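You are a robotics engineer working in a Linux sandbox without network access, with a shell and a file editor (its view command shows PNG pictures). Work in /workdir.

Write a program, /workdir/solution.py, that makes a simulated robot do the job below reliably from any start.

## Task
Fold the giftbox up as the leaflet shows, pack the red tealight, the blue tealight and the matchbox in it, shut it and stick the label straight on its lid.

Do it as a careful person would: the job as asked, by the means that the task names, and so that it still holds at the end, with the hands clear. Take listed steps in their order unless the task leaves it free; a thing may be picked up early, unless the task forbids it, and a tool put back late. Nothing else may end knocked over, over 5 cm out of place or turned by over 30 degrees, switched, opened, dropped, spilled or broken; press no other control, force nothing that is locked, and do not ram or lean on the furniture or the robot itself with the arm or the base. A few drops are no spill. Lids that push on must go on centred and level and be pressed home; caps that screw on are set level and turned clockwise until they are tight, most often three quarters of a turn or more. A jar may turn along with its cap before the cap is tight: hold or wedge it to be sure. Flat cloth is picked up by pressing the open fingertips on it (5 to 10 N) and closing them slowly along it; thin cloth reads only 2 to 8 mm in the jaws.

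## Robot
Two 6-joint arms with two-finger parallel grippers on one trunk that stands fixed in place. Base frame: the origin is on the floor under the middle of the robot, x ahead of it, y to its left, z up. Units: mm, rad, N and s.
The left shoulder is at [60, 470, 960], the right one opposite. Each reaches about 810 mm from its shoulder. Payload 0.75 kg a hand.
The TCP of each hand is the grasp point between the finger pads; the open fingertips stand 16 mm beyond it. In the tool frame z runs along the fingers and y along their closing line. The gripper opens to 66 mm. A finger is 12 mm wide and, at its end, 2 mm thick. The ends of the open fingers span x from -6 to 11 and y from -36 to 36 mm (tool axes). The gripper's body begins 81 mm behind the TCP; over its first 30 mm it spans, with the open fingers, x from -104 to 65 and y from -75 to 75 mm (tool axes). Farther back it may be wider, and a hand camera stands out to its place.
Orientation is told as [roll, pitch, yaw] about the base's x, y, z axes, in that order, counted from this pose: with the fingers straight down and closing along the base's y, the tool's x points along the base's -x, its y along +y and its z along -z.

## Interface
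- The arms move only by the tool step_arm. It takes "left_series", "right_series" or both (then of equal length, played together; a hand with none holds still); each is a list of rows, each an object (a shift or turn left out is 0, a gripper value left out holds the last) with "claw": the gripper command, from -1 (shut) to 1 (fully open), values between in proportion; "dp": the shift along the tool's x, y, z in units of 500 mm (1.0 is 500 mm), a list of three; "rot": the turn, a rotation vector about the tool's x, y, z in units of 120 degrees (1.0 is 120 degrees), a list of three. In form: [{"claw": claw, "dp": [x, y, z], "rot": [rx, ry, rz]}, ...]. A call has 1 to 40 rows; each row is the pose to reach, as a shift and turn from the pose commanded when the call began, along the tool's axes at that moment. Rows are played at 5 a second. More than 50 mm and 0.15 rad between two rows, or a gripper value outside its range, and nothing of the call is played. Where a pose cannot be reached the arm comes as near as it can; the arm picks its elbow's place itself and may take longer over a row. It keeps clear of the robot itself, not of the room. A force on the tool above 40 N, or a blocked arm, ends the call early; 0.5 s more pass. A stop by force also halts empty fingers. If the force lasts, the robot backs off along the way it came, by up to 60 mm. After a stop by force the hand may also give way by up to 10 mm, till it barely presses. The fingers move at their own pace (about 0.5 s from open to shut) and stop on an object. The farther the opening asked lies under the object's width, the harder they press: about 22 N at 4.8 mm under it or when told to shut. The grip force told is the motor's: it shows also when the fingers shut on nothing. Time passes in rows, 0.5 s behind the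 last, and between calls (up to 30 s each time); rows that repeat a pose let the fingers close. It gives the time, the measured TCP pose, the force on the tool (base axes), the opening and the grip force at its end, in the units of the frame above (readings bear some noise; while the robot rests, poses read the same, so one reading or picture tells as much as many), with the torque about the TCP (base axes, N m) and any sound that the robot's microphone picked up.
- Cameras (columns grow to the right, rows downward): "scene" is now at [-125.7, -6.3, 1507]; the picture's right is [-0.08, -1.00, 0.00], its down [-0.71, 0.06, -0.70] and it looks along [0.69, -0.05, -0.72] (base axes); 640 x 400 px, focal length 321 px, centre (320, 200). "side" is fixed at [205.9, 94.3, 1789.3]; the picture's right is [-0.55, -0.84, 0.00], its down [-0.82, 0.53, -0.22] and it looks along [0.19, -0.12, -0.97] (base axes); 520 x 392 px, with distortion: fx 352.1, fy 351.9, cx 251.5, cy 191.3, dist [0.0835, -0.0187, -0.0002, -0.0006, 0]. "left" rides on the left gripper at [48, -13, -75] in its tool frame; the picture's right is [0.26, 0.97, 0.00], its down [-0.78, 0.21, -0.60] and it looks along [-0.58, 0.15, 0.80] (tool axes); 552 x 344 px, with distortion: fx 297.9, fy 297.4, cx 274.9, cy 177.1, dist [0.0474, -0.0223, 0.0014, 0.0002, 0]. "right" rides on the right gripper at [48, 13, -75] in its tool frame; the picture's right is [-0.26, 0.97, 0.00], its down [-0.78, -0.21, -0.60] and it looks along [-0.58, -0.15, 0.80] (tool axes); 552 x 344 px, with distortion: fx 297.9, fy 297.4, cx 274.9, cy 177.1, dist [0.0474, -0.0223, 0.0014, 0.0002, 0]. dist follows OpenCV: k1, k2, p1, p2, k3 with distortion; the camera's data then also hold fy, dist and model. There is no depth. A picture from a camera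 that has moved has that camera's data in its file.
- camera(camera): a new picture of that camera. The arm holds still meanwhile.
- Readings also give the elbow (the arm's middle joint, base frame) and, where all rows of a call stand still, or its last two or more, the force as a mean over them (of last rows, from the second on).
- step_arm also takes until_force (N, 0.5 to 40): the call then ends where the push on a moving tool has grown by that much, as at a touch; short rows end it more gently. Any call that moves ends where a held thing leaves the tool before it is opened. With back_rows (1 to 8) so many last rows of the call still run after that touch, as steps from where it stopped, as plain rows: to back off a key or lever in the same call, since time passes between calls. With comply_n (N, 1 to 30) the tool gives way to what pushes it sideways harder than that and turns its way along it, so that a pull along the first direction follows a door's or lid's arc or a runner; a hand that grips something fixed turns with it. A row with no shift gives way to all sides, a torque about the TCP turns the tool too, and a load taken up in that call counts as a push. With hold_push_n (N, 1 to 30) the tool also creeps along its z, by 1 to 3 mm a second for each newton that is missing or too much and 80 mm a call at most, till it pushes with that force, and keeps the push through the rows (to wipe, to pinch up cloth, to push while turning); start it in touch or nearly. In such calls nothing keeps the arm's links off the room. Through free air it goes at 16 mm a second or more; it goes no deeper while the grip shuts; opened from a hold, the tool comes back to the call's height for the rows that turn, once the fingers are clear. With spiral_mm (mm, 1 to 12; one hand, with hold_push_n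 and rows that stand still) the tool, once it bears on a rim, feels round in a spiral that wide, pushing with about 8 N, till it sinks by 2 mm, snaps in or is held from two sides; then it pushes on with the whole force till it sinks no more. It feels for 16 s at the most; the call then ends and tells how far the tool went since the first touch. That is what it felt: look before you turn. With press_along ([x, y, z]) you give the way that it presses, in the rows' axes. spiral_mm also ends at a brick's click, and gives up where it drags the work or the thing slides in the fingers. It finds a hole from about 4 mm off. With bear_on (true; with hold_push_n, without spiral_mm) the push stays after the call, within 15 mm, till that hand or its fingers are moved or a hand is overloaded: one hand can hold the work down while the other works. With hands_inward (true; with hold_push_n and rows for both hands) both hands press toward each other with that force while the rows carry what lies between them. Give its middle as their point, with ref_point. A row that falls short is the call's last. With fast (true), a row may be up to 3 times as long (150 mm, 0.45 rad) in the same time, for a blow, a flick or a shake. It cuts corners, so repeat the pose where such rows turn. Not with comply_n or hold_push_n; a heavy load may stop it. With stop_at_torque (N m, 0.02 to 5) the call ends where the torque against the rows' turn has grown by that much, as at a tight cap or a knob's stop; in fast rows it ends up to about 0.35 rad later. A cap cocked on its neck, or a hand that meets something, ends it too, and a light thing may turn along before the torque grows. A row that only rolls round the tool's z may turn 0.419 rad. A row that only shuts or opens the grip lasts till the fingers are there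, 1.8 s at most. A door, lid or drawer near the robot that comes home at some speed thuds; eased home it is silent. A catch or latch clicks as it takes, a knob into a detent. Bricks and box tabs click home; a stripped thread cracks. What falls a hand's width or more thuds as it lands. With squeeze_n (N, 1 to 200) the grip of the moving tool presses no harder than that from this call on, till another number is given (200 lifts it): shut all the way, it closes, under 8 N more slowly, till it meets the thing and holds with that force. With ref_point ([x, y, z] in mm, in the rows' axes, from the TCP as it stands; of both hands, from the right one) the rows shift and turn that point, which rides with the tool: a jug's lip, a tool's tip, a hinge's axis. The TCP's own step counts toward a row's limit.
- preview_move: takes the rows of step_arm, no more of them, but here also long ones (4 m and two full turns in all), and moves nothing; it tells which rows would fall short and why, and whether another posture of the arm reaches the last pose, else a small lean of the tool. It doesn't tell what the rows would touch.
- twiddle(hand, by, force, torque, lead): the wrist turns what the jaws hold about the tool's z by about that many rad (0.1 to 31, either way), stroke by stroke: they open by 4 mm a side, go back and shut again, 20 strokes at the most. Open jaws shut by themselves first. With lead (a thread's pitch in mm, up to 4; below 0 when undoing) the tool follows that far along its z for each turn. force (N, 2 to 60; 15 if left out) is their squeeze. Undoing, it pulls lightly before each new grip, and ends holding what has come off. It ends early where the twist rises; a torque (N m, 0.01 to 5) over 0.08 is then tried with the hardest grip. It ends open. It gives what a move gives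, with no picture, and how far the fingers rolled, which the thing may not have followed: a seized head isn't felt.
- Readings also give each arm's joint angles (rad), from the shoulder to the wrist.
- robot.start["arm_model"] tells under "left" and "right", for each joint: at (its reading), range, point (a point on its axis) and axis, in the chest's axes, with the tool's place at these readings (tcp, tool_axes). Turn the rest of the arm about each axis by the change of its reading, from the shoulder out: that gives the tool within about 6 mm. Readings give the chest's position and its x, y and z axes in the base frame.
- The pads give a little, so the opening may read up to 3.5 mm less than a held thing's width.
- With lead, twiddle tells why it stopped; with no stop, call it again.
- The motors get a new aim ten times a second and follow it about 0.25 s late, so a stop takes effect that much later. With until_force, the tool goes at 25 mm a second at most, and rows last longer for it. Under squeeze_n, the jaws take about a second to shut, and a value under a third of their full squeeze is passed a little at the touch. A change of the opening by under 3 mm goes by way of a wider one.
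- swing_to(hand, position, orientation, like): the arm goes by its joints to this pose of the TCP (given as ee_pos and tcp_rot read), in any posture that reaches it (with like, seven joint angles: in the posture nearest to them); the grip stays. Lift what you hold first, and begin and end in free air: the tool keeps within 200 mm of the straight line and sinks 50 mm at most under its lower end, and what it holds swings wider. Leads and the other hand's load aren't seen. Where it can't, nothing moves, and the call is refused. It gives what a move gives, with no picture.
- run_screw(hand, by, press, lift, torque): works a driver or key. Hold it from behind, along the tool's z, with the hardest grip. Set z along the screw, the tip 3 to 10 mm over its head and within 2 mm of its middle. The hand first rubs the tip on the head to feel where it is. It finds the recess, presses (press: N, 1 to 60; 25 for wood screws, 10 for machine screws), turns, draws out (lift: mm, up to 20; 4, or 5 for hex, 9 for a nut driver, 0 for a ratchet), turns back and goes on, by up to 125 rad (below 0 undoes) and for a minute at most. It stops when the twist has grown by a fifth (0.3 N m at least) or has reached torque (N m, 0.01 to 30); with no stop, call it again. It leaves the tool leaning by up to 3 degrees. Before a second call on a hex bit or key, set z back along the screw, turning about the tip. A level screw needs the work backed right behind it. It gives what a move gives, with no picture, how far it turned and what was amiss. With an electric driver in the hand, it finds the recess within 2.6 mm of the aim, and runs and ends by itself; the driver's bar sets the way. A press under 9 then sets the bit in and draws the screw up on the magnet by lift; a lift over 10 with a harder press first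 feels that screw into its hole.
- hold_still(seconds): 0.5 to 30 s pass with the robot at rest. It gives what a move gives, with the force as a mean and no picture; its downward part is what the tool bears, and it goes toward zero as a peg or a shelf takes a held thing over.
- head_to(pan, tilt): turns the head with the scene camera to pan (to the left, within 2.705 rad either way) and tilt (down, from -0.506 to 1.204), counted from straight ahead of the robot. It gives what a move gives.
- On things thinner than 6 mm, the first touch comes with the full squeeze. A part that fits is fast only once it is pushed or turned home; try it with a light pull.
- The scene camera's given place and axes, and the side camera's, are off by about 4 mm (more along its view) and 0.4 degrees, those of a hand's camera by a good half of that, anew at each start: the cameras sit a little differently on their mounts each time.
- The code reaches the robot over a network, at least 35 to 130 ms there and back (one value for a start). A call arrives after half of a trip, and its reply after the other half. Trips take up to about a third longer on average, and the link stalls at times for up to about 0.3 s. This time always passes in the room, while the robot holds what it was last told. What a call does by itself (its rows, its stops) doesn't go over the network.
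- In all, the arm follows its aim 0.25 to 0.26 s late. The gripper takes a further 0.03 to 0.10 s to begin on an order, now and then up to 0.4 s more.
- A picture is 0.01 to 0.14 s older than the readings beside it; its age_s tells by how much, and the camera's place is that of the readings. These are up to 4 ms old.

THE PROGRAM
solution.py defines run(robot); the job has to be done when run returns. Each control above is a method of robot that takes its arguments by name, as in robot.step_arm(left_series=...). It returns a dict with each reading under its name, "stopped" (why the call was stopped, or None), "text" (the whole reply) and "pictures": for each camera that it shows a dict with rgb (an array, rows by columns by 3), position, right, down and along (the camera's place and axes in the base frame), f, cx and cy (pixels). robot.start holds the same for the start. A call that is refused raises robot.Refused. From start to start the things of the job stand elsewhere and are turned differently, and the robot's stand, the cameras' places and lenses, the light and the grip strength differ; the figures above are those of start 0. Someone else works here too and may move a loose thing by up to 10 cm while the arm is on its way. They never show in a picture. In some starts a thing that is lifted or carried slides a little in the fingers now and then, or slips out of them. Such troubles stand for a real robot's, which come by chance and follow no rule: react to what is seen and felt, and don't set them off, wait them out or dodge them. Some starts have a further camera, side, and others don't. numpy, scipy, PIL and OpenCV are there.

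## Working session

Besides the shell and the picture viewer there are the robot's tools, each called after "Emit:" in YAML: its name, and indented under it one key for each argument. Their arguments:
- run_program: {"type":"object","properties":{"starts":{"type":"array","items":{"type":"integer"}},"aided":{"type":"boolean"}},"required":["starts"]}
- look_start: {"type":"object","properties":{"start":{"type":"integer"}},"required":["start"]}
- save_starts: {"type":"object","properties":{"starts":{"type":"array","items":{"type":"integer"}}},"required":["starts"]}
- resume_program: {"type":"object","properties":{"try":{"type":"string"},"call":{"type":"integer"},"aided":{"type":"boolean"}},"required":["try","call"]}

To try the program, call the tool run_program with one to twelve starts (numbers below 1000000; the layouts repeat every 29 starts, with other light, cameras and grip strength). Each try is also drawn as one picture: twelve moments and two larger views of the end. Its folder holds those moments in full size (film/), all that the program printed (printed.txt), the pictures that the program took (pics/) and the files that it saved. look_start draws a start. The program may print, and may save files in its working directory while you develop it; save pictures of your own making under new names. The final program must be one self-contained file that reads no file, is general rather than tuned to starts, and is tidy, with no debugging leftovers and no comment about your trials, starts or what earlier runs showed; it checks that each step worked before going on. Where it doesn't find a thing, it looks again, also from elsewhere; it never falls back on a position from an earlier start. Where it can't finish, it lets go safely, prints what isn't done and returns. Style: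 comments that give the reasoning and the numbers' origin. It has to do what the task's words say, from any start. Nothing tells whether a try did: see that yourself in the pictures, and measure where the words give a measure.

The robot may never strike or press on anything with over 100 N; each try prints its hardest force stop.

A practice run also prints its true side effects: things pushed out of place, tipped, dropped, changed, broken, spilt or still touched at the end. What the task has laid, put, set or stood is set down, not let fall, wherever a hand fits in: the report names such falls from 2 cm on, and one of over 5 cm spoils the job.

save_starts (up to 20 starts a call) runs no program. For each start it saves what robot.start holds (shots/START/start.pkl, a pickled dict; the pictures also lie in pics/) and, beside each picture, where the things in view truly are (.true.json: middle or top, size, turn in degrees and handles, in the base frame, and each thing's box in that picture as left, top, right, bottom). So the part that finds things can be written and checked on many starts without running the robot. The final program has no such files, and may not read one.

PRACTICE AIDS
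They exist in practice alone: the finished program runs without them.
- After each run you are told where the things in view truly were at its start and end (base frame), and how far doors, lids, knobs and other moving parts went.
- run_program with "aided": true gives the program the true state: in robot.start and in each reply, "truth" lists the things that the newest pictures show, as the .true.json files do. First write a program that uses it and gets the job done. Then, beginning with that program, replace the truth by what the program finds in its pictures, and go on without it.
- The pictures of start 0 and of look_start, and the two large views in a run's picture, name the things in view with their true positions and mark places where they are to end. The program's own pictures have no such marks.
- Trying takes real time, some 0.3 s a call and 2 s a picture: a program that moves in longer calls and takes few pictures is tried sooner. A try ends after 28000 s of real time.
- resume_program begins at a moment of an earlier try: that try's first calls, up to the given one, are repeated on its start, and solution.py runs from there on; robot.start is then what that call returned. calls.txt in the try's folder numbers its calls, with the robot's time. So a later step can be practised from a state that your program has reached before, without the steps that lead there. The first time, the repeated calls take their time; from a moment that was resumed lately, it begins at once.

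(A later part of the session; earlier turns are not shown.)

```bash
cd /workdir/dev; cat p1_kin.py p2_arm.py p3_rig.py p4_shapes.py
```

```text
import cv2
import numpy as np
from scipy import ndimage
from scipy.spatial import ConvexHull
from scipy.spatial.transform import Rotation

DEG = np.pi / 180
LEFT, RIGHT = "left", "right"
HANDS = (LEFT, RIGHT)


# ---------------------------------------------------------------- rigid motions

def turn(v):
    """Rotation matrix of a rotation vector."""
    return cv2.Rodrigues(np.asarray(v, float))[0]


def turn_of(R):
    """Rotation vector of a rotation matrix."""
    return Rotation.from_matrix(R).as_rotvec()


def rx(a):
    c, s = np.cos(a), np.sin(a)
    return np.array([[1, 0, 0], [0, c, -s], [0, s, c]])


def ry(a):
    c, s = np.cos(a), np.sin(a)
    return np.array([[c, 0, s], [0, 1, 0], [-s, 0, c]])


def rz(a):
    c, s = np.cos(a), np.sin(a)
    return np.array([[c, -s, 0], [s, c, 0], [0, 0, 1]])


def frame(R=None, p=(0, 0, 0)):
    """4 x 4 pose from axes and origin."""
    T = np.eye(4)
    if R is not None:
        T[:3, :3] = R
    T[:3, 3] = p
    return T


def inverse(T):
    return frame(T[:3, :3].T, -T[:3, :3].T @ T[:3, 3])


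def apply(T, points):
    return np.asarray(points, float) @ T[:3, :3].T + T[:3, 3]


def shifted(T, d):
    return frame(T[:3, :3], T[:3, 3] + d)


def unit(v):
    v = np.asarray(v, float)
    return v / np.linalg.norm(v)


# ---------------------------------------------------------------- the arms' geometry
# Link lengths and joint directions are those of robot.start["arm_model"].

DOWN = np.diag([-1.0, 1.0, -1.0])        # tool axes at roll = pitch = yaw = 0
FLANGE = np.array([[0, 0, 1.0], [0, 1, 0], [-1, 0, 0]])
MIRROR = {LEFT: -1, RIGHT: 1}            # the left arm counts joints 1, 4 and 6 the other way
UPPER_ARM = np.array([60.0, 0, 300])
FOREARM, WRIST_TO_TCP = 300.0, 199.7
JOINT_MIN = np.array([-3.05, -1.81, 0.04, -3.05, -1.83, -3.05])
JOINT_MAX = np.array([3.05, 1.22, 3.10, 3.05, 2.19, 3.05])


def shoulder(hand):
    return np.array([60.0, -470.0 * MIRROR[hand], 960.0])


def links(hand, q):
    """Elbow, wrist, the six joint axes and the tool's axes at the joint angles q."""
    s = MIRROR[hand]
    R = rz(s * q[0]) @ ry(q[1])
    elbow = shoulder(hand) + R @ UPPER_ARM
    R = R @ ry(q[2] - np.pi / 2)
    wrist = elbow + FOREARM * R[:, 0]
    axes = [np.array([0, 0, s]), R[:, 1], R[:, 1], s * R[:, 0]]
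    R = R @ rx(s * q[3]) @ ry(q[4])
    axes += [R[:, 1], s * R[:, 0]]
    return elbow, wrist, np.array(axes), R @ rx(s * q[5]) @ FLANGE


def forward(hand, q):
    _, wrist, _, R = links(hand, q)
    return frame(R, wrist + WRIST_TO_TCP * R[:, 2])


def joints_for(hand, T):
    """Joint angles (elbow up, wrist bent down) for a tool pose; stretched out if it is too far."""
    s = MIRROR[hand]
    w = T[:3, 3] - WRIST_TO_TCP * T[:3, 2] - shoulder(hand)
    heading, r = np.arctan2(w[1], w[0]), np.hypot(w[0], w[1])
    d, upper = np.hypot(r, w[2]), np.linalg.norm(UPPER_ARM)
    rise = np.arctan2(w[2], r) + np.arccos(min(1, (upper ** 2 + d ** 2 - FOREARM ** 2) / (2 * upper * d)))
    q2 = np.pi / 2 - rise - np.arctan2(UPPER_ARM[0], UPPER_ARM[2])
    slope = np.arctan2(w[2] - upper * np.sin(rise), r - upper * np.cos(rise))
    M = (rz(heading) @ ry(-slope)).T @ T[:3, :3] @ FLANGE.T
    return np.array([s * heading, q2, np.pi / 2 - slope - q2, s * np.arctan2(M[1, 0], -M[2, 0]),
                     np.arccos(np.clip(M[0, 0], -1, 1)), s * np.arctan2(M[0, 1], M[0, 2])])


def gravity_torque(hand, q):
    """Torque (N m) of the arm's own weight at each joint, from rough link masses (kg)."""
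    elbow, wrist, axes, R = links(hand, q)
    base = shoulder(hand)
    masses = np.array([0.8, 0.32, 0.41, 0.12, 0.6])
    centres = np.array([base + 0.7 * (elbow - base), elbow + 0.35 * (wrist - elbow),
                        elbow + 0.87 * (wrist - elbow), wrist + 45 * R[:, 2],
                        wrist + 105 * R[:, 2] - 12 * R[:, 0]])
    torque = np.zeros(6)
    for j, pivot in ((1, base), (2, elbow), (3, wrist), (4, wrist), (5, wrist)):
        lever = masses[j - 1:] @ (centres[j - 1:] - pivot)
        torque[j] = 9.81e-3 * (lever[0] * axes[j, 1] - lever[1] * axes[j, 0])
    return torque


# ---------------------------------------------------------------- true poses and motion

TIP = np.array([3.8, 0.0, 16.0])         # middle of the shut fingertips' end, in tool axes


class Arm:
    """One arm: where it truly is, and what to command so that it truly gets somewhere.

    `error` says how the real arm differs from its readings: six joint zeros (rad), the shift
    (mm) and tilt (rad) of its foot, and the turn and shift of the camera on its mount.
    SPREAD is the size to expect of each.
    The motors lag their command by a sag under gravity and by a band of friction against the
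    way they last moved; both are added to the command, and trimmed from what is read.
    """

    SPREAD = np.r_[[3 * DEG] * 6, [10] * 3, [0.4 * DEG] * 2, [0.25 * DEG] * 3, 1.5, 1.5, 3.5]
    SAG = np.array([0, 0.15, 0.14, 0.6, 0.2, 0]) * DEG          # per N m
    GIVE = np.array([0.5, 0.15, 0.15, 0.65, 0.2, 1.5]) * DEG   # per N m of a load on the tool
    BAND = np.array([0.29, 0.72, 0.52, 0.21, 0.16, 0.36]) * DEG
    REVERSAL = 0.08 * DEG                # travel over which the friction is taken to turn round

    def __init__(self, hand):
        self.hand = hand
        self.error = np.zeros(len(self.SPREAD))
        self.mount = None                # the camera's nominal pose in tool axes
        self.band = self.BAND.copy()
        self.trim = np.zeros(6)
        self.drag = np.zeros(6)          # -1 to 1: which way each joint was last driven
        self.q = self.read = self.command = self.goal = None
        self.adrift = True               # the commanded pose is known only roughly
        self.opening, self.claw = 66.0, 1.0
        self.force, self.push = np.zeros(3), np.zeros(3)

    def take(self, reply):
        axes = Rotation.from_euler("xyz", reply[self.hand + "_tcp_rot"]).as_matrix() @ DOWN
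        self.read = frame(axes, reply[self.hand + "_ee_pos"])
        self.q = joints_for(self.hand, self.read)
        self.opening = reply[self.hand + "_opening"]
        self.force = np.array(reply.get(self.hand + "_mean force", reply[self.hand + "_contact_force"]))

    @property
    def foot(self):
        R, base = turn([*self.error[9:11], 0]), shoulder(self.hand)
        return frame(R, base - R @ base + self.error[6:9])

    def pose_at(self, q):
        return self.foot @ forward(self.hand, q + self.error[:6])

    @property
    def pose(self):
        return self.pose_at(self.q)

    def camera_at(self, q):
        return self.pose_at(q) @ self.mount @ frame(turn(self.error[11:14]), self.error[14:17])

    def reading_for(self, T):
        """The joint readings at which the tool truly has the pose T."""
        return joints_for(self.hand, inverse(self.foot) @ T) - self.error[:6]

    def command_for(self, q, push=(0, 0, 0)):
        """The pose to command so that the joints read q while the fingertips push with `push` (N)."""
        elbow, wrist, axes, R = links(self.hand, q)
        levers = wrist + (WRIST_TO_TCP + TIP[2]) * R[:, 2] - np.array([shoulder(self.hand)] * 2 + [elbow] + [wrist] * 3)
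        torque = np.cross(axes, levers) @ np.asarray(push, float) / 1000
        return forward(self.hand, q - self.SAG * gravity_torque(self.hand, q) + self.GIVE * torque
                       + self.trim + self.band * self.drag)

    def commands(self, path):
        """The commands that take the tool through a path of (true pose, claw, push)."""
        commands, before = [], self.q
        for T, _, push in path:
            q = self.reading_for(T)
            self.drag = np.clip(self.drag + (q - before) / self.REVERSAL, -1, 1)
            before = q
            commands.append(self.command_for(q, push))
        return commands

    def row(self, command, claw):
        step = inverse(self.command) @ command
        return {"dp": (step[:3, 3] / 500).tolist(), "rot": (turn_of(step[:3, :3]) / (120 * DEG)).tolist(),
                "claw": float(claw)}

    def learn(self, moved):
        """After a move through free air, put part of what is left over into trim and band."""
        miss = np.clip(self.reading_for(self.goal) - self.q, -0.6 * DEG, 0.6 * DEG)
        sure = (np.abs(moved) > 0.3 * DEG) & (np.abs(self.drag) > 0.99) & (moved * self.drag > 0)
        self.trim += 0.3 * miss * sure
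        self.band = np.clip(self.band + 0.1 * miss * self.drag * sure, 0.5 * self.BAND, 1.5 * self.BAND)


def rows_between(A, B, speed, most=0.12):
    """Rows needed from A to B. A row lasts 0.2 s; a turn counts like the way of the wrist, 200 mm away."""
    way = np.linalg.norm(apply(B, TIP) - apply(A, TIP))
    angle = np.linalg.norm(turn_of(A[:3, :3].T @ B[:3, :3]))
    return max(1, int(np.ceil(max(max(way, 200 * angle) / (0.2 * speed), angle / most) - 1e-6)))


def blend(A, B, share):
    """The pose that far from A to B, with the fingertips on a straight line."""
    R = A[:3, :3] @ turn(share * turn_of(A[:3, :3].T @ B[:3, :3]))
    return frame(R, (1 - share) * apply(A, TIP) + share * apply(B, TIP) - R @ TIP)


class Rig:
    """The robot, moved by true tool poses."""

    def __init__(self, robot):
        self.robot = robot
        self.arms = {hand: Arm(hand) for hand in HANDS}
        self.heard = ""
        self.take(robot.start)
        for arm in self.arms.values():
            arm.command, arm.goal = arm.read, arm.pose
            arm.mount = camera_mount(arm.hand, robot.start)

    def take(self, reply):
        self.reply = reply
        self.heard += reply["text"]
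        for arm in self.arms.values():
            arm.take(reply)

    def call(self, name, **arguments):
        reply = getattr(self.robot, name)(**arguments)
        if "left_ee_pos" in reply:
            self.take(reply)
        return reply

    def swing(self, hand, T):
        """Go by the joints to T. Afterwards the commanded pose is known exactly."""
        arm = self.arms[hand]
        q = arm.reading_for(T)
        arm.drag = np.sign(q - arm.q)
        command = arm.command_for(q)
        self.call("swing_to", hand=hand, position=command[:3, 3].tolist(), like=np.insert(q, 2, 0).tolist(),
                  orientation=Rotation.from_matrix(command[:3, :3] @ DOWN).as_euler("xyz").tolist())
        arm.command, arm.goal, arm.push, arm.adrift = command, T, np.zeros(3), False

    def play(self, paths, free=False, **options):
        """Play paths of (pose, claw, push) for one hand or both. Returns why it stopped early, or None."""
        arms, length = [self.arms[hand] for hand in paths], max(len(path) for path in paths.values())
        paths = [path + [path[-1]] * (length - len(path)) for path in paths.values()]
        before, rows = [arm.q for arm in arms], [[(arm.command, arm.claw) for arm in arms]]
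        for commands, keys in zip(zip(*[arm.commands(path) for arm, path in zip(arms, paths)]), zip(*paths)):
            last = rows[-1]
            parts = max(rows_between(A, B, 230, 0.14) for (A, _), B in zip(last, commands))
            rows += [[(blend(A, B, (k + 1) / parts), key[1]) for (A, _), B, key in zip(last, commands, keys)]
                     for k in range(parts)]
        for chunk in np.array_split(np.arange(1, len(rows)), (len(rows) + 38) // 40):
            reply = self.call("step_arm", **options, **{arm.hand + "_series": [arm.row(*rows[k][n]) for k in chunk]
                                                        for n, arm in enumerate(arms)})
            for arm, (command, claw) in zip(arms, rows[chunk[-1]]):
                arm.command, arm.claw = command, claw
            stopped = reply["stopped"] or ("out of reach" if "out of reach" in reply["text"] else None)
            if stopped:
                for arm in arms:
                    arm.command, arm.goal, arm.adrift = arm.read, arm.pose, True
                    arm.drag, arm.push = np.zeros(6), np.zeros(3)
                return stopped
        for arm, path, q in zip(arms, paths, before):
            arm.goal, _, arm.push = path[-1]
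            if free:
                arm.learn(arm.q - q)
        return None

    def move(self, keys, speed=150, free=False, **options):
        """keys: for each hand that moves, its keys. Both hands pass their n-th keys together.

        A key is a pose, (pose, claw) or (pose, claw, push); a claw of None stays as it is.
        """
        paths = {hand: [] for hand in keys}
        state = {hand: (self.arms[hand].goal, self.arms[hand].claw, self.arms[hand].push) for hand in keys}
        for n in range(max(len(k) for k in keys.values())):
            legs = {}
            for hand, its in keys.items():
                key = its[min(n, len(its) - 1)]
                B, claw, push = ((key if isinstance(key, tuple) else (key,)) + (None, None))[:3]
                legs[hand] = (B, state[hand][1] if claw is None else claw, np.zeros(3) if push is None else push)
            count = max(rows_between(state[hand][0], legs[hand][0], speed) for hand in keys)
            for hand, (B, to, harder) in legs.items():
                A, claw, push = state[hand]
                paths[hand] += [(blend(A, B, t), claw + (to - claw) * t, push + (harder - push) * t)
                                for t in np.arange(1, count + 1) / count]
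            state = legs
        return self.play(paths, free, **options)

    def miss(self, hand):
        arm = self.arms[hand]
        return apply(arm.goal, TIP) - apply(arm.pose, TIP)

    def settle(self, hands, within=1.0, tries=3):
        """In free air: nudge until the fingertips are within so many mm of their goal."""
        for _ in range(tries):
            late = [hand for hand in hands if np.linalg.norm(self.miss(hand)) > within]
            if not late:
                return
            for hand in late:
                arm = self.arms[hand]
                gap = arm.reading_for(arm.goal) - arm.q
                # A joint that stuck although it was driven that way needs a little more.
                arm.trim += 0.6 * np.clip(gap, -0.5 * DEG, 0.5 * DEG) * (gap * arm.drag > 0)
                arm.drag = np.zeros(6)
            self.play({hand: [(self.arms[hand].goal, self.arms[hand].claw, np.zeros(3))] * 2 for hand in late})


# ---------------------------------------------------------------- the box's geometry
# Box axes: X to the right, Y toward the lid, Z up, from the middle of the floor panel, on the mat.
# Outlines and creases (mm) are measured on the flat blank. The card is 2 mm thick and folds about
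# its middle; a positive angle folds a panel toward the side that lies up.

CARD = 2.0


def both_sides(half):
    return half + [(-x, y) for x, y in half[::-1]]


def blank_panels():
    """name: (the panel it hangs on, a point of its crease, the way it points from there, outline)."""
    ear = [(113.5, 48), (151, 48), (155.5, 52), (155.5, 75.5), (132, 90.2), (113.5, 91.5)]
    panels = {
        "floor": (None, (0, 0), (0, 1), both_sides([(116, -46), (116, 46)])),
        "front": ("floor", (0, -46), (0, -1), both_sides([(113.3, -46), (113.3, -93)])),
        "back": ("floor", (0, 46), (0, 1), both_sides([(113.3, 46), (113.3, 93)])),
        "lid": ("back", (0, 92.5), (0, 1), both_sides([(108, 92.5), (108, 183)])),
        "tuck": ("lid", (0, 183), (0, 1), both_sides([(104, 183), (104, 207), (101, 214), (97, 219.5),
                                                      (92, 223), (85, 225)]))}
    for s in (-1, 1):
        for name, parent, x, outline in (
                ("outer", "floor", 116, [(116, -47), (163, -47), (163, 47), (116, 47)]),
                ("top", ("outer", s), 163, [(163, -44), (168, -44), (168, 44), (163, 44)]),
                ("inner", ("top", s), 168, [(168, -44), (213.4, -40.8), (213.4, 40.8), (168, 44)]),
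                ("front ear", "front", 113.5, [(x, -y) for x, y in ear]),
                ("back ear", "back", 113.5, ear),
                ("wing", "lid", 107.5, [(107.5, 95), (118, 98), (128, 105.5), (137.5, 117), (147, 133.5),
                                        (147, 165), (107.5, 178.8)])):
            panels[name, s] = (parent, (s * x, 0), (s, 0), [(s * x, y) for x, y in outline])
    return panels


PANELS = blank_panels()


def panel_poses(angles, box=np.eye(4)):
    """For each panel, the motion that takes it from the flat blank to these angles (degrees)."""
    poses = {}
    for name, (parent, point, way, _) in PANELS.items():
        pivot = np.array([*point, CARD / 2])
        R = turn(angles.get(name, 0) * DEG * np.array([way[1], -way[0], 0.0]))
        poses[name] = (box if parent is None else poses[parent]) @ frame(R, pivot - R @ pivot)
    return poses


def along_outline(outline, step):
    """Points at most `step` apart round an outline."""
    corners = np.array(outline, float)
    return np.vstack([np.linspace(a, b, int(np.ceil(np.linalg.norm(b - a) / step)), endpoint=False)
                      for a, b in zip(corners, np.roll(corners, -1, 0))])


def panel_points(outline, step=7.0):
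    """Points in a panel's middle plane: close together on its rim, a grid within."""
    corners = np.array(outline, np.float32)
    low, high = corners.min(0), corners.max(0)
    grid = [(x, y) for x in np.arange(low[0] + step / 2, high[0], step) for y in np.arange(low[1] + step / 2, high[1], step)
            if cv2.pointPolygonTest(corners, (float(x), float(y)), True) > 2]
    flat = np.vstack([along_outline(outline, 3.0), np.reshape(grid, (-1, 2))])
    return np.c_[flat, np.full(len(flat), CARD / 2)]


PANEL_POINTS = {name: panel_points(panel[3]) for name, panel in PANELS.items()}


# ---------------------------------------------------------------- the hand's geometry
# Convex parts in tool axes (mm), from the robot's description and the hand's look in the cameras.

def block(xs, ys, zs):
    return np.array([(x, y, z) for x in xs for y in ys for z in zs], float)


class Convex:
    def __init__(self, corners):
        self.corners = np.asarray(corners, float)
        self.planes = np.unique(ConvexHull(self.corners).equations.round(5), axis=0).astype(np.float32)

    def distance(self, points):
        """How far points lie outside (never more than truly); below zero inside."""
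        return (self.planes[:, :3] @ points.T + self.planes[:, 3:]).max(0)


# The finger on the +y side when shut, by its cross-sections; the other is its mirror image.
FINGER = Convex(np.vstack([block((-1, 8.5), (0, 2), [16]), block((-19, 19), (3.5, 22), [-35]),
                           block((-28, 28), (5, 26), [-55, -80])]))
BODY = {hand: [Convex(block((-30, 30), (-76, 76), (-103, -77))),                    # the fingers' rail
               Convex(block((-35, 32), (-38, 38), (-215, -100))),                   # motor and wrist
               Convex(block((-112, -25), (-28, 28), (-143, -96))),                  # the big camera
               Convex(block((25, 67), 13 * MIRROR[hand] + np.array([-13, 13]), (-98, -72)))]
        for hand in HANDS}


def finger_distance(points, opening):
    folded = points.copy()
    folded[:, 1] = np.abs(folded[:, 1]) - opening / 2
    return FINGER.distance(folded)


def body_distance(hand, points):
    return np.min([part.distance(points) for part in BODY[hand]], 0)


def hand_corners(hand, opening):
    finger = FINGER.corners + [0, opening / 2, 0]
    return np.vstack([finger, finger * [1, -1, 1]] + [part.corners for part in BODY[hand]])
```

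```bash
cd /workdir/dev; cat p5_strokes.py p6_sight.py p7_room.py p8_hands.py
```

```text
# ---------------------------------------------------------------- placing a finger on a panel

def orient(lean_x, lean_y, spin):
    """Tool axes in box axes: the hand leans toward +X and +Y and is spun about itself (degrees).

    With no spin the jaws close along X and the big camera is on the side of the lid.
    """
    return turn(np.array([-lean_y, lean_x, 0.0]) * DEG) @ rz(spin * DEG) @ np.array([[0, -1, 0], [-1, 0, 0], [0, 0, -1.0]])


def lean_of(R):
    """The inverse of orient."""
    tilt = np.cross([0, 0, 1], -R[:, 2])
    tilt *= np.arccos(np.clip(-R[2, 2], -1, 1)) / max(np.linalg.norm(tilt), 1e-9)
    rest = turn(-tilt) @ R @ orient(0, 0, 0).T
    return np.array([tilt[1], -tilt[0], np.arctan2(rest[1, 0], rest[0, 0])]) / DEG


def tip_of(opening=0, finger=0):
    """Middle of the end of the finger on the tool's +y (1) or -y (-1) side, or of both (0)."""
    return TIP + [0, finger * (opening / 2 + 1), 0]


def tip_at(point, lean, opening=0, finger=0):
    R = orient(*lean)
    return frame(R, np.asarray(point, float) - R @ tip_of(opening, finger))


def claw_for(opening):
    return opening / 33 - 1                  # the jaws open to 66 mm


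def touch(pose, name, spot, lean, opening=0, finger=0, side=-1):
    """The tool pose at which a finger just touches a panel near `spot` (a point of the flat blank).

    `side` is -1 for the face that lay on the mat, 1 for the other. The fingers are wedges, so the
    flank may meet the panel's rim before the end meets its face.
    """
    away = side * pose[:3, 2]
    T = tip_at(apply(pose, [*spot, CARD / 2 + side]), lean, opening, finger)
    way = T[:3, :3].T @ away
    back = 4.5 * abs(way[0]) + (1 if finger else 2) * abs(way[1])       # half the size of the end
    rim = along_outline(PANELS[name][3], 2.0)
    rim = apply(inverse(T) @ pose, np.c_[rim, np.full(len(rim), CARD / 2 + side)])
    for s in (finger,) if finger else (-1, 1):
        rate = -FINGER.planes[:, :3] @ (way * [1, s, 1]) + 1e-6
        reach = -(FINGER.planes[:, :3] @ (rim * [1, s, 1] - [0, opening / 2, 0]).T + FINGER.planes[:, 3:]) / rate[:, None]
        leaves, enters = reach[rate > 0].min(0), reach[rate < 0].max(0)
        back = max(back, leaves[leaves > enters].max(initial=0))
    return shifted(T, away * back)


def lean_at(leans, angle):
    """The lean at an angle of a stroke, from a table {angle: lean}."""
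    return np.array([np.interp(angle, list(leans), column) for column in zip(*leans.values())])


# ---------------------------------------------------------------- seeing

MAT = 748.0                              # height of the green board's top over the floor


def camera_pose(picture):
    axes = Rotation.from_matrix(np.array([picture["right"], picture["down"], picture["along"]]).T)
    return frame(axes.as_matrix(), picture["position"])


def sample(image, uv, border=0):
    """An image's values at the pixel positions uv (rows by columns by 2)."""
    return cv2.remap(image, uv.astype(np.float32), None, cv2.INTER_LINEAR, borderValue=border)


class View:
    """One picture, sorted by colour. `place()` gives the camera's pose by the present calibration.

    log(R B / G^2) hardly changes with light or colour cast: it is 0.35 on the pink card, -0.6 on
    the green mat, 1.3 on the red tealight and 0 on all that is white, grey or black.
    """

    def __init__(self, picture, place):
        self.place = place
        self.lens = np.array([picture["f"], picture.get("fy", picture["f"])])
        self.centre = np.array([picture["cx"], picture["cy"]])
        self.dist = np.array(picture.get("dist", np.zeros(5)), float)
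        self.rgb = cv2.GaussianBlur(picture["rgb"].astype(np.float32), (0, 0), 0.7)
        red, green, blue = np.log(self.rgb + 3).transpose(2, 0, 1)
        self.magenta, self.warmth = red + blue - 2 * green, red - blue
        least = np.interp(self.rgb[..., 0], [235, 250], [0.17, 0.06])                   # overexposed card pales
        self.card = (self.magenta > least) & (self.magenta < 0.8) & (self.rgb[..., 0] > 80)
        self.blind = (self.rgb.max(2) < 95) & (self.magenta > -0.25) & ~self.card       # robot, feeder
        self.slope = np.dstack([cv2.Sobel(self.rgb[..., 0], cv2.CV_32F, 1 - k, k) / 8 for k in (0, 1)])

    def pixels(self, points):
        """Where points, given in the camera's axes, show in the picture."""
        x, y = np.moveaxis(np.clip(points[..., :2] / np.maximum(points[..., 2:], 1), -1.6, 1.6), -1, 0)
        k1, k2, p1, p2, k3 = self.dist
        r = np.minimum(x * x + y * y, 1.6)                  # the lens model holds within the picture only
        gain = 1 + r * (k1 + r * (k2 + r * k3))
        return np.stack([x * gain + 2 * p1 * x * y + p2 * (r + 2 * x * x),
                         y * gain + 2 * p2 * x * y + p1 * (r + 2 * y * y)], -1) * self.lens + self.centre

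    def project(self, points):
        return self.pixels(apply(inverse(self.place()), points))

    def rays(self, uv):
        flat = cv2.undistortPoints(((uv - self.centre) / self.lens).reshape(-1, 1, 2), np.eye(3), self.dist)
        return np.c_[flat[:, 0], np.ones(len(flat))]

    def hide(self, solid):
        """Disregard what a convex solid (corners in the camera's axes) covers."""
        points = np.vstack([np.linspace(a, b, 8) for a in solid for b in solid])
        uv = self.pixels(points[points[:, 2] > 8])
        mask = cv2.fillConvexPoly(np.zeros(self.card.shape, np.uint8), cv2.convexHull(uv.astype(np.int32)), 1)
        mask = (cv2.dilate(mask, np.ones((13, 13), np.uint8)) > 0) & (self.rgb.max(2) < 125)
        self.blind |= mask
        self.card &= ~mask

    def find_edges(self, uv, normal, reach, fits):
        """From each point, the way along its normal to the nearest edge that `fits` (nan if none).

        `fits` is given a function that samples an image so many pixels beyond the candidates.
        """
        steps = np.arange(-reach - 1, reach + 2)
        line = uv[:, None] + steps[:, None] * normal[:, None]
        slope = sample(self.slope, line)
        across = np.abs((slope * normal[:, None]).sum(2))
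        good = (across > 0.8 * np.linalg.norm(slope, axis=2)) & (across > 1.5 + 0.012 * sample(self.rgb, line)[..., 0])
        good &= fits(lambda image, by, border=0: sample(image.astype(np.float32), line + by * normal[:, None], border))
        before, peak, after = across[:, :-2], across[:, 1:-1], across[:, 2:]
        good = good[:, 1:-1] & (peak > before) & (peak >= after)
        good &= peak > 0.4 * ndimage.maximum_filter1d(peak * good, 9, axis=1)
        exact = steps[1:-1] + 0.5 * (before - after) / np.minimum(before - 2 * peak + after, -1e-6)
        best = np.where(good, np.abs(exact), np.inf).argmin(1)
        rows = np.arange(len(uv))
        return np.where(good[rows, best], exact[rows, best], np.nan)

    def sight_planes(self, uv, normal):
        """Normals of the planes through the camera and the edges that run through uv."""
        planes = np.cross(self.rays(uv), self.rays(uv + normal @ [[0, 1], [-1, 0]]))
        return planes * self.lens[0] / np.linalg.norm(planes[:, :2], axis=1)[:, None]


def rim_samples():
    """Points 4 mm apart on all panels' rims: the panel's number, the point, the way outward."""
    rows = []
    for number, (_, _, _, outline) in enumerate(PANELS.values()):
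        corners = np.array(outline, float)
        for a, b in zip(corners, np.roll(corners, -1, 0)):
            count = int(np.linalg.norm(b - a) / 4)
            outward = unit([b[1] - a[1], a[0] - b[0]]) if count else np.zeros(2)
            outward *= np.sign(outward @ (a - corners.mean(0)))
            rows += [(number, *(a + (b - a) * (k + 0.5) / count), *outward) for k in range(count)]
    rows = np.array(rows)
    x, y = np.abs(rows[:, 1]), rows[:, 2]
    rows = rows[~((x < 13) & (y < -90)) & ~((x > 210) & (np.abs(y) < 13))]       # the thumb notch, the tabs
    flat = np.zeros(len(rows))
    return rows[:, 0].astype(int), np.c_[rows[:, 1:3], flat], np.c_[rows[:, 3:5], flat]


NAMES = list(PANELS)
RIM_PANEL, RIM_POINT, RIM_OUTWARD = rim_samples()
PANEL_SIDES = [ConvexHull(panel[3]).equations for panel in PANELS.values()]


class Box:
    """The giftbox as last seen: `place` (x, y, yaw) on the mat and the angles of its creases."""

    def __init__(self, place):
        self.place = np.array(place, float)
        self.folds = np.zeros(len(NAMES))

    def __getitem__(self, name):
        return self.folds[NAMES.index(name)]

    def __setitem__(self, name, angle):
        self.folds[NAMES.index(name)] = angle

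    @property
    def angles(self):
        return dict(zip(NAMES, self.folds))

    @property
    def frame(self):
        return frame(rz(self.place[2]), [*self.place[:2], MAT])

    def poses(self):
        return np.array(list(panel_poses(self.angles, self.frame).values()))

    def edges(self, view):
        """Rim points that the view can show: panel, point, pixel, normal, and if card lies behind."""
        poses = inverse(view.place()) @ self.poses()
        R, origin = poses[RIM_PANEL, :3, :3], poses[RIM_PANEL, :3, 3]
        point, outward = np.einsum("nij,nj->ni", R, RIM_POINT) + origin, np.einsum("nij,nj->ni", R, RIM_OUTWARD)
        along = np.cross(R[:, :, 2], outward)
        aside = np.cross(along, point)
        aside *= (np.sign((aside * outward).sum(1) + 1e-9) / np.linalg.norm(aside, axis=1))[:, None]
        # Of the card's two faces, the one whose rim shows farther out makes the edge.
        upper = CARD * ((aside * R[:, :, 2]).sum(1) > 0)[:, None]
        point = point + upper * R[:, :, 2]
        uv = view.pixels(point)
        normal = (view.pixels(point + along) - uv) @ [[0, 1], [-1, 0]]
        length = np.linalg.norm(normal, axis=1)
        normal *= (np.sign(((view.pixels(point + aside) - uv) * normal).sum(1)) / np.maximum(length, 1e-9))[:, None]
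        beyond = point + 2.5 * aside
        first = np.full(len(point), np.inf)                 # depth of the first card on the ray just beyond the rim
        for pose, sides in zip(poses, PANEL_SIDES):
            eye, ray = -pose[:3, 3] @ pose[:3, :3], beyond @ pose[:3, :3]
            share = (CARD / 2 - eye[2]) / np.where(np.abs(ray[:, 2]) < 1e-6, 1e-6, ray[:, 2])
            hit = ((eye[:2] + share[:, None] * ray[:, :2]) @ sides[:, :2].T + sides[:, 2]).max(1) < 0.5
            flush = np.abs(eye[2] + point @ pose[:3, 2] - CARD / 2) < 4      # the card runs on: no edge shows
            first = np.where(hit & (share > 0), np.minimum(first, share * point[:, 2] * ~flush), first)
        keep = (point[:, 2] > 30) & (first > point[:, 2] + 9) & (length * point[:, 2] > 0.25 * view.lens[0])
        keep &= (uv > 5).all(1) & (uv < np.array(view.card.shape[::-1]) - 6).all(1)
        return RIM_PANEL[keep], (RIM_POINT + upper * [0, 0, 1])[keep], uv[keep], normal[keep], np.isfinite(first[keep])

    def match(self, view, reach):
        """Pair the rim points with edges in the picture."""
        panel, point, uv, normal, backed = self.edges(view)
        if not len(uv):
            return Match(view, panel, point, point, np.zeros(0), np.zeros(0), np.zeros(0, bool))

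        def fits(at):
            return ((at(view.card, -2.5) > 0.6) & (at(view.blind, 3, 1) < 0.3)
                    & ((at(view.card, 2.5) > 0.5) == backed[:, None]))

        way = view.find_edges(uv, normal, reach, fits)
        hidden = sample(view.blind.astype(np.float32), uv[:, None] + np.array([[-3], [3]]) * normal[:, None]).max(1) > 0.3
        # Card against card shows only by shading, and by either face's rim: it counts for less.
        weight = np.where(backed, 0.3, 1.0)
        planes = view.sight_planes(uv + np.nan_to_num(way)[:, None] * normal, normal)
        return Match(view, panel, point, planes, weight * np.isfinite(way), weight * ~hidden, backed)


class Match:
    """Model points and the planes of sight that they should lie in."""

    def __init__(self, view, panel, point, planes, weight, expected, backed):
        self.view, self.panel, self.point, self.planes = view, panel, point, planes
        self.weight, self.expected, self.backed = weight, expected, backed

    def misses(self, poses):
        """In pixels."""
        poses = (inverse(self.view.place()) @ poses)[self.panel]
        seen = np.einsum("nij,nj->ni", poses[:, :3, :3], self.point) + poses[:, :3, 3]
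        return (seen * self.planes).sum(1) / seen[:, 2]


def fit(model, views, unknowns, reaches=(20, 12, 6, 4, 3)):
    """Adjust unknowns until the model's edges lie on the pictures' edges.

    An unknown is (array, expected value, spread); the array is changed in place, except where
    the spread is 0. Returns the last matches.
    """
    free = [(array, k, mean[k], spread[k]) for array, mean, spread in unknowns for k in np.flatnonzero(spread)]
    for reach in reaches:
        matches = [model.match(view, reach) for view in views]
        # Neighbouring points share their errors, so ten of them count as one of 1 px.
        weight = np.concatenate([match.weight for match in matches]) / 10

        def misses():
            poses = model.poses()
            return np.concatenate([match.misses(poses) for match in matches])

        miss, slopes = misses(), []
        for array, k, _, spread in free:
            array[k] += 0.01 * spread
            slopes.append((misses() - miss) / 0.01)
            array[k] -= 0.01 * spread
        slopes = np.array(slopes)
        off, step = np.array([(array[k] - mean) / spread for array, k, mean, spread in free]), np.zeros(len(free))
        for scale in np.array([1, 0.5, 0.3, 0.3]) * reach:
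            weighted = slopes * weight / (1 + ((miss + step @ slopes) / scale) ** 2)
            step = -np.linalg.solve(weighted @ slopes.T + np.eye(len(free)), weighted @ miss + off)
        for (array, k, _, spread), change in zip(free, step):
            array[k] += change * spread
    return matches


def agreement(model, matches, within=1.5):
    """The share of the edges that should show which do show where the model has them."""
    poses = model.poses()
    found = sum((match.weight * (np.abs(match.misses(poses)) < within)).sum() for match in matches)
    return found / max(sum(match.expected.sum() for match in matches), 10)


def from_above(view, image, height, x, y, border=0):
    """An image laid on the level plane at `height`: rows follow the base's x, columns its y."""
    grid = np.stack(np.meshgrid(x, y, [height], indexing="ij"), -1)[:, :, 0]
    return sample(image.astype(np.float32), view.project(grid), border)


def find_blank(view):
    """The flat blank, by sliding its shape over the card-coloured part of the table, or None."""
    cell = 4.0
    x, y = np.arange(0, 900, cell), np.arange(-600, 600, cell)
    seen = from_above(view, np.where(view.card, 1, np.where(view.blind, 0, -1)), MAT + CARD, x, y)
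    best = (0, None)
    for yaw in np.arange(-180, 180, 4) * DEG:
        shape = np.zeros((141, 141), np.float32)
        for _, _, _, outline in PANELS.values():
            cv2.fillConvexPoly(shape, np.rint(np.array(outline) @ rz(yaw)[1::-1, :2].T / cell + 70).astype(np.int32), 1)
        scores = cv2.matchTemplate(seen, 2 * shape - cv2.dilate(shape, np.ones((9, 9))), cv2.TM_CCORR) / shape.sum()
        row, column = np.unravel_index(scores.argmax(), scores.shape)
        if scores.max() > best[0]:
            best = (scores.max(), (x[row + 70], y[column + 70], yaw))
    if best[0] < 0.6:
        return None
    box = Box(best[1])
    fit(box, [view], [(box.place, box.place.copy(), np.array([10, 10, 5 * DEG]))], (6, 4, 3, 2))
    return box


def hand_view(arm, picture):
    q = arm.q.copy()
    view = View(picture, lambda: arm.camera_at(q))
    finger = np.maximum(FINGER.corners, [-99, -99, -55]) + [0, arm.opening / 2, 0]
    for side in (1, -1):
        view.hide(apply(inverse(arm.mount), finger * [1, side, 1]))
    return view


def camera_mount(hand, reply):
    """The hand camera's pose in tool axes, as the robot tells it."""
    axes = Rotation.from_euler("xyz", reply[hand + "_tcp_rot"]).as_matrix() @ DOWN
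    return frame(axes.T @ camera_pose(reply["pictures"][hand])[:3, :3], [47.8, 12.8 * MIRROR[hand], -74.4])


# ---------------------------------------------------------------- keeping clear of things

TABLE = MAT - 8                          # the board is 8 mm thick
DECK = np.array([180.0, 833.0])          # x and z of the front edge of the robot's own platform
LEAFLET_X = 720.0                        # the leaflet stands beyond this
FOREARM_RADIUS = 42.0


def shell(xs, ys, zs, step=12.0):
    """Points all over a block's faces."""
    axes = [np.linspace(a, b, int((b - a) / step) + 2) for a, b in (xs, ys, zs)]
    points = np.stack(np.meshgrid(*axes), -1).reshape(-1, 3)
    return points[((points == points.min(0)) | (points == points.max(0))).any(1)]


BODY_SHELL = {hand: np.vstack([shell(*zip(part.corners.min(0), part.corners.max(0)), 20) for part in BODY[hand]])
              for hand in HANDS}
FINGER_SHELL = np.vstack([np.linspace(FINGER.corners[k], FINGER.corners[n], 6)
                          for k, n in ((0, 4), (1, 5), (2, 6), (3, 7), (4, 8), (5, 10), (6, 12), (7, 14))])


def hand_shell(hand, opening):
    finger = FINGER_SHELL + [0, opening / 2, 0]
    return np.vstack([finger, finger * [1, -1, 1], BODY_SHELL[hand]])


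def segment_distance(points, a, b):
    share = np.clip((points - a) @ (b - a) / ((b - a) @ (b - a)), 0, 1)
    return np.linalg.norm(points - a - share[:, None] * (b - a), axis=1)


def strain(arm, T):
    """0 if the arm takes the pose with ease; grows as it nears a limit, to 1 at the limit and on."""
    q = arm.reading_for(T)
    short = np.linalg.norm(arm.pose_at(q)[:3, 3] - T[:3, 3])
    # A straight wrist (joint 5 at 0) or a stretched elbow (joint 3 at 2.94) makes the joints race.
    margins = np.r_[q - JOINT_MIN, JOINT_MAX - q, q[4] - 0.12, 2.75 - q[2], 2.4 - abs(q[3])]
    return max(0, 1 - (margins.min() - 0.08) / 0.15) + max(0, short - 1)


class Room:
    """What a hand could run into: the box, the things on the table, the robot's platform, the other arm."""

    def __init__(self, arms):
        self.arms = arms
        self.box = None
        self.solids = {}                 # name: points on its surface

    def obstacles(self, hand, box=True, other=True, without=()):
        clouds = [points for name, points in self.solids.items() if name not in without]
        if box and self.box is not None:
            clouds += [apply(pose, PANEL_POINTS[name][::2]) for name, pose in zip(NAMES, self.box.poses())
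                       if name not in without]
        if other:
            arm = self.arms[LEFT if hand == RIGHT else RIGHT]
            clouds.append(apply(arm.goal, hand_shell(arm.hand, 33 * (arm.claw + 1))))
            elbow, wrist, axes, _ = links(arm.hand, joints_for(arm.hand, arm.goal))
            ring = FOREARM_RADIUS * np.array([turn(axes[3] * k * np.pi / 4) @ axes[2] for k in range(8)])
            clouds.append((np.linspace(elbow, wrist + 30 * unit(wrist - elbow), 14)[:, None] + ring).reshape(-1, 3))
        return np.vstack(clouds + [np.zeros((1, 3))]).astype(np.float32)

    def gap(self, hand, T, opening, obstacles, ground=True):
        """The least distance (mm) of hand and forearm from the obstacles and the fixed surroundings."""
        local = ((obstacles - T[:3, 3]) @ T[:3, :3]).astype(np.float32)
        near = local[(np.abs(local - [-20, 0, -100]) < [135, 120, 160]).all(1)]
        gaps = [40.0]
        if len(near):
            gaps += [finger_distance(near, opening).min(), body_distance(hand, near).min()]
        elbow, wrist, _, _ = links(hand, joints_for(hand, T))
        gaps.append(segment_distance(obstacles, elbow, wrist).min() - FOREARM_RADIUS)
        outside = hand_shell(hand, opening)
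        points = apply(T, outside)
        gaps += [LEAFLET_X - points[:, 0].max(), (points[0 if ground else len(FINGER_SHELL) * 2:, 2] - MAT).min()]
        # The robot minds its platform by its readings, the hand meets it by its true pose.
        read = apply(forward(hand, self.arms[hand].reading_for(T)), outside)
        gaps.append(np.max(np.vstack([points, read])[:, ::2] - DECK, axis=1).min() - 10)
        return min(gaps)

    def route(self, hand, goal, opening, obstacles, margin=18.0):
        """Poses from where the hand is to the goal: away, across by the joints, and in."""
        arm = self.arms[hand]

        def cost(poses):
            gaps = np.array([self.gap(hand, T, opening, obstacles) for T in poses])
            return (np.maximum(0, margin - gaps) ** 2).sum() + 300 * np.maximum(0, 2 - gaps).sum()

        def exits(T):
            found = []
            outward, up = np.array([0, -MIRROR[hand], 0]), np.array([0, 0, 1])
            for way in (0 * up, 40 * up, 90 * up, 160 * up, -50 * T[:3, 2], 70 * outward, 70 * outward + 60 * up,
                        -70 * T[:3, 2] + 70 * up, 130 * outward + 120 * up):
                count = int(np.linalg.norm(way) / 12) + 1
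                poses = [shifted(T, way * k / count) for k in range(count + 1)]
                if not way.any() or strain(arm, poses[-1]) < 1:
                    found.append((cost(poses[1:]) * way.any() + 0.3 * np.linalg.norm(way), poses))
            return found

        def across(A, B):
            a, b = arm.reading_for(A), arm.reading_for(B)
            count = int(np.abs(b - a) @ [500, 450, 350, 150, 200, 80] / 25) + 2
            return [A] + [arm.pose_at(q) for q in np.linspace(a, b, count + 1)[1:-1]] + [B]

        direct = across(arm.goal, goal)
        if cost(direct[1:-1]) == 0:
            return direct
        best, entries = (np.inf, None), exits(goal)
        for ends, away, back in sorted(((a[0] + b[0], a[1], b[1]) for a in exits(arm.goal) for b in entries),
                                       key=lambda choice: choice[0]):
            if ends >= best[0]:
                break
            middle = across(away[-1], back[-1])
            total = ends + cost(middle[1:-1]) + 2 * len(middle)
            if total < best[0]:
                best = (total, [away[-1]] + middle[1:-1] + [back[-1], goal])
        return best[1]


# ---------------------------------------------------------------- moving about and looking

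class Unfinished(Exception):
    """The job cannot go on."""


def side_hand(side):
    return RIGHT if side > 0 else LEFT


def mirrored(lean, side):
    """Leans are written for the right hand on the box's right side."""
    return np.array([side * lean[0], lean[1], side * lean[2]], float)


AHEAD = rz(-90 * DEG)                    # box axes when its front faces the robot
AT_REST = (330, 360, MAT + 190), (15, 0, 20)        # fingertips (x, outward, z) and lean of an idle hand

# Fingertips (from the middle of the blank) and leans for calibrating: from high up to low down,
# with the turns of the wrist that the folding needs.
CALIBRATION = [((90, -30, 150), (10, 15, 0)), ((150, 0, 110), (10, 0, 85)), ((110, 50, 70), (15, 5, 170)),
               ((100, 0, 50), (35, 5, 130)), ((90, 20, 50), (38, 12, 70)), ((110, -20, 45), (35, 10, 0)),
               ((120, 0, 45), (5, -18, -45)), ((150, -70, 50), (-8, 22, 25))]


class Worker(Rig):
    """The robot, with what it knows of the room."""

    def __init__(self, robot):
        super().__init__(robot)
        self.room = Room(self.arms)
        self.head_error = np.zeros(6)

    @property
    def box(self):
        return self.room.box

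    def travel(self, hand, T, claw=None, speed=180, without=()):
        """Through free air to T; the jaws go to `claw` once the hand has drawn away."""
        arm = self.arms[hand]
        claw = arm.claw if claw is None else claw
        opening = 33 * (max(claw, arm.claw) + 1)
        keys = self.room.route(hand, T, opening, self.room.obstacles(hand, without=without))
        if arm.adrift:
            self.move({hand: [keys[0]]})
            self.swing(hand, keys[0])
        paths = [(arm.goal, arm.claw, np.zeros(3))]
        # Thin the keys out to rows of even pace.
        dense = [blend(A, B, (k + 1) / n) for A, B in zip([arm.goal] + keys, keys)
                 for n in [rows_between(A, B, 20)] for k in range(n)]
        away = rows_between(arm.goal, keys[0], 20)
        for k, (pose, after) in enumerate(zip(dense, dense[1:] + [None])):
            if after is None or rows_between(paths[-1][0], after, speed) > 1 or k == away - 1:
                paths.append((pose, claw if k >= away else arm.claw, np.zeros(3)))
        return self.play({hand: paths[1:]}, free=True)

    def rest(self, hand):
        (x, y, z), lean = AT_REST
        side = MIRROR[hand]
        self.travel(hand, frame(AHEAD, (x, -side * y, z)) @ tip_at((0, 0, 0), mirrored(lean, side)), 1)

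    def eased(self, hand, T, margin):
        """T, drawn toward the shoulder until it is in easy reach and raised until it is clear."""
        obstacles = self.room.obstacles(hand)
        for _ in range(25):
            if strain(self.arms[hand], T) > 0.3:
                T = shifted(T, 12 * unit((shoulder(hand) - T[:3, 3]) * [1, 1, 0]))
            elif self.room.gap(hand, T, 66, obstacles) < margin:
                T = shifted(T, [0, 0, 10])
        return T

    def view(self, camera):
        picture = self.call("camera", camera=camera)["pictures"][camera]
        if camera in HANDS:
            return hand_view(self.arms[camera], picture)
        given = camera_pose(picture)
        return View(picture, lambda: given @ frame(turn(self.head_error[:3]), self.head_error[3:]))

    def calibrate(self, hand):
        """Learn the arm's errors from how the flat blank shows in its camera."""
        arm, side, views = self.arms[hand], MIRROR[hand], []
        middle = frame(AHEAD, apply(self.box.frame, [0, 66, 0]))
        for n, ((x, y, z), lean) in enumerate(CALIBRATION):
            T = middle @ tip_at((side * x, y, z), mirrored(lean, side))
            self.travel(hand, self.eased(hand, T, 35 if n < 2 else 20), 1)
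            views.append(self.view(hand))
            reading = arm.reading_for(arm.goal)
            matches = fit(self.box, views, [(arm.error, 0 * arm.SPREAD, arm.SPREAD)],
                          (70, 50, 35, 25, 15, 8, 4) if n < 2 else (25, 12, 6, 4))
            arm.goal = arm.pose_at(reading)
            self.note("cal", hand, n, "%.2f" % agreement(self.box, matches[-1:]))
        return agreement(self.box, matches)

    def note(self, *words):
        pass
```

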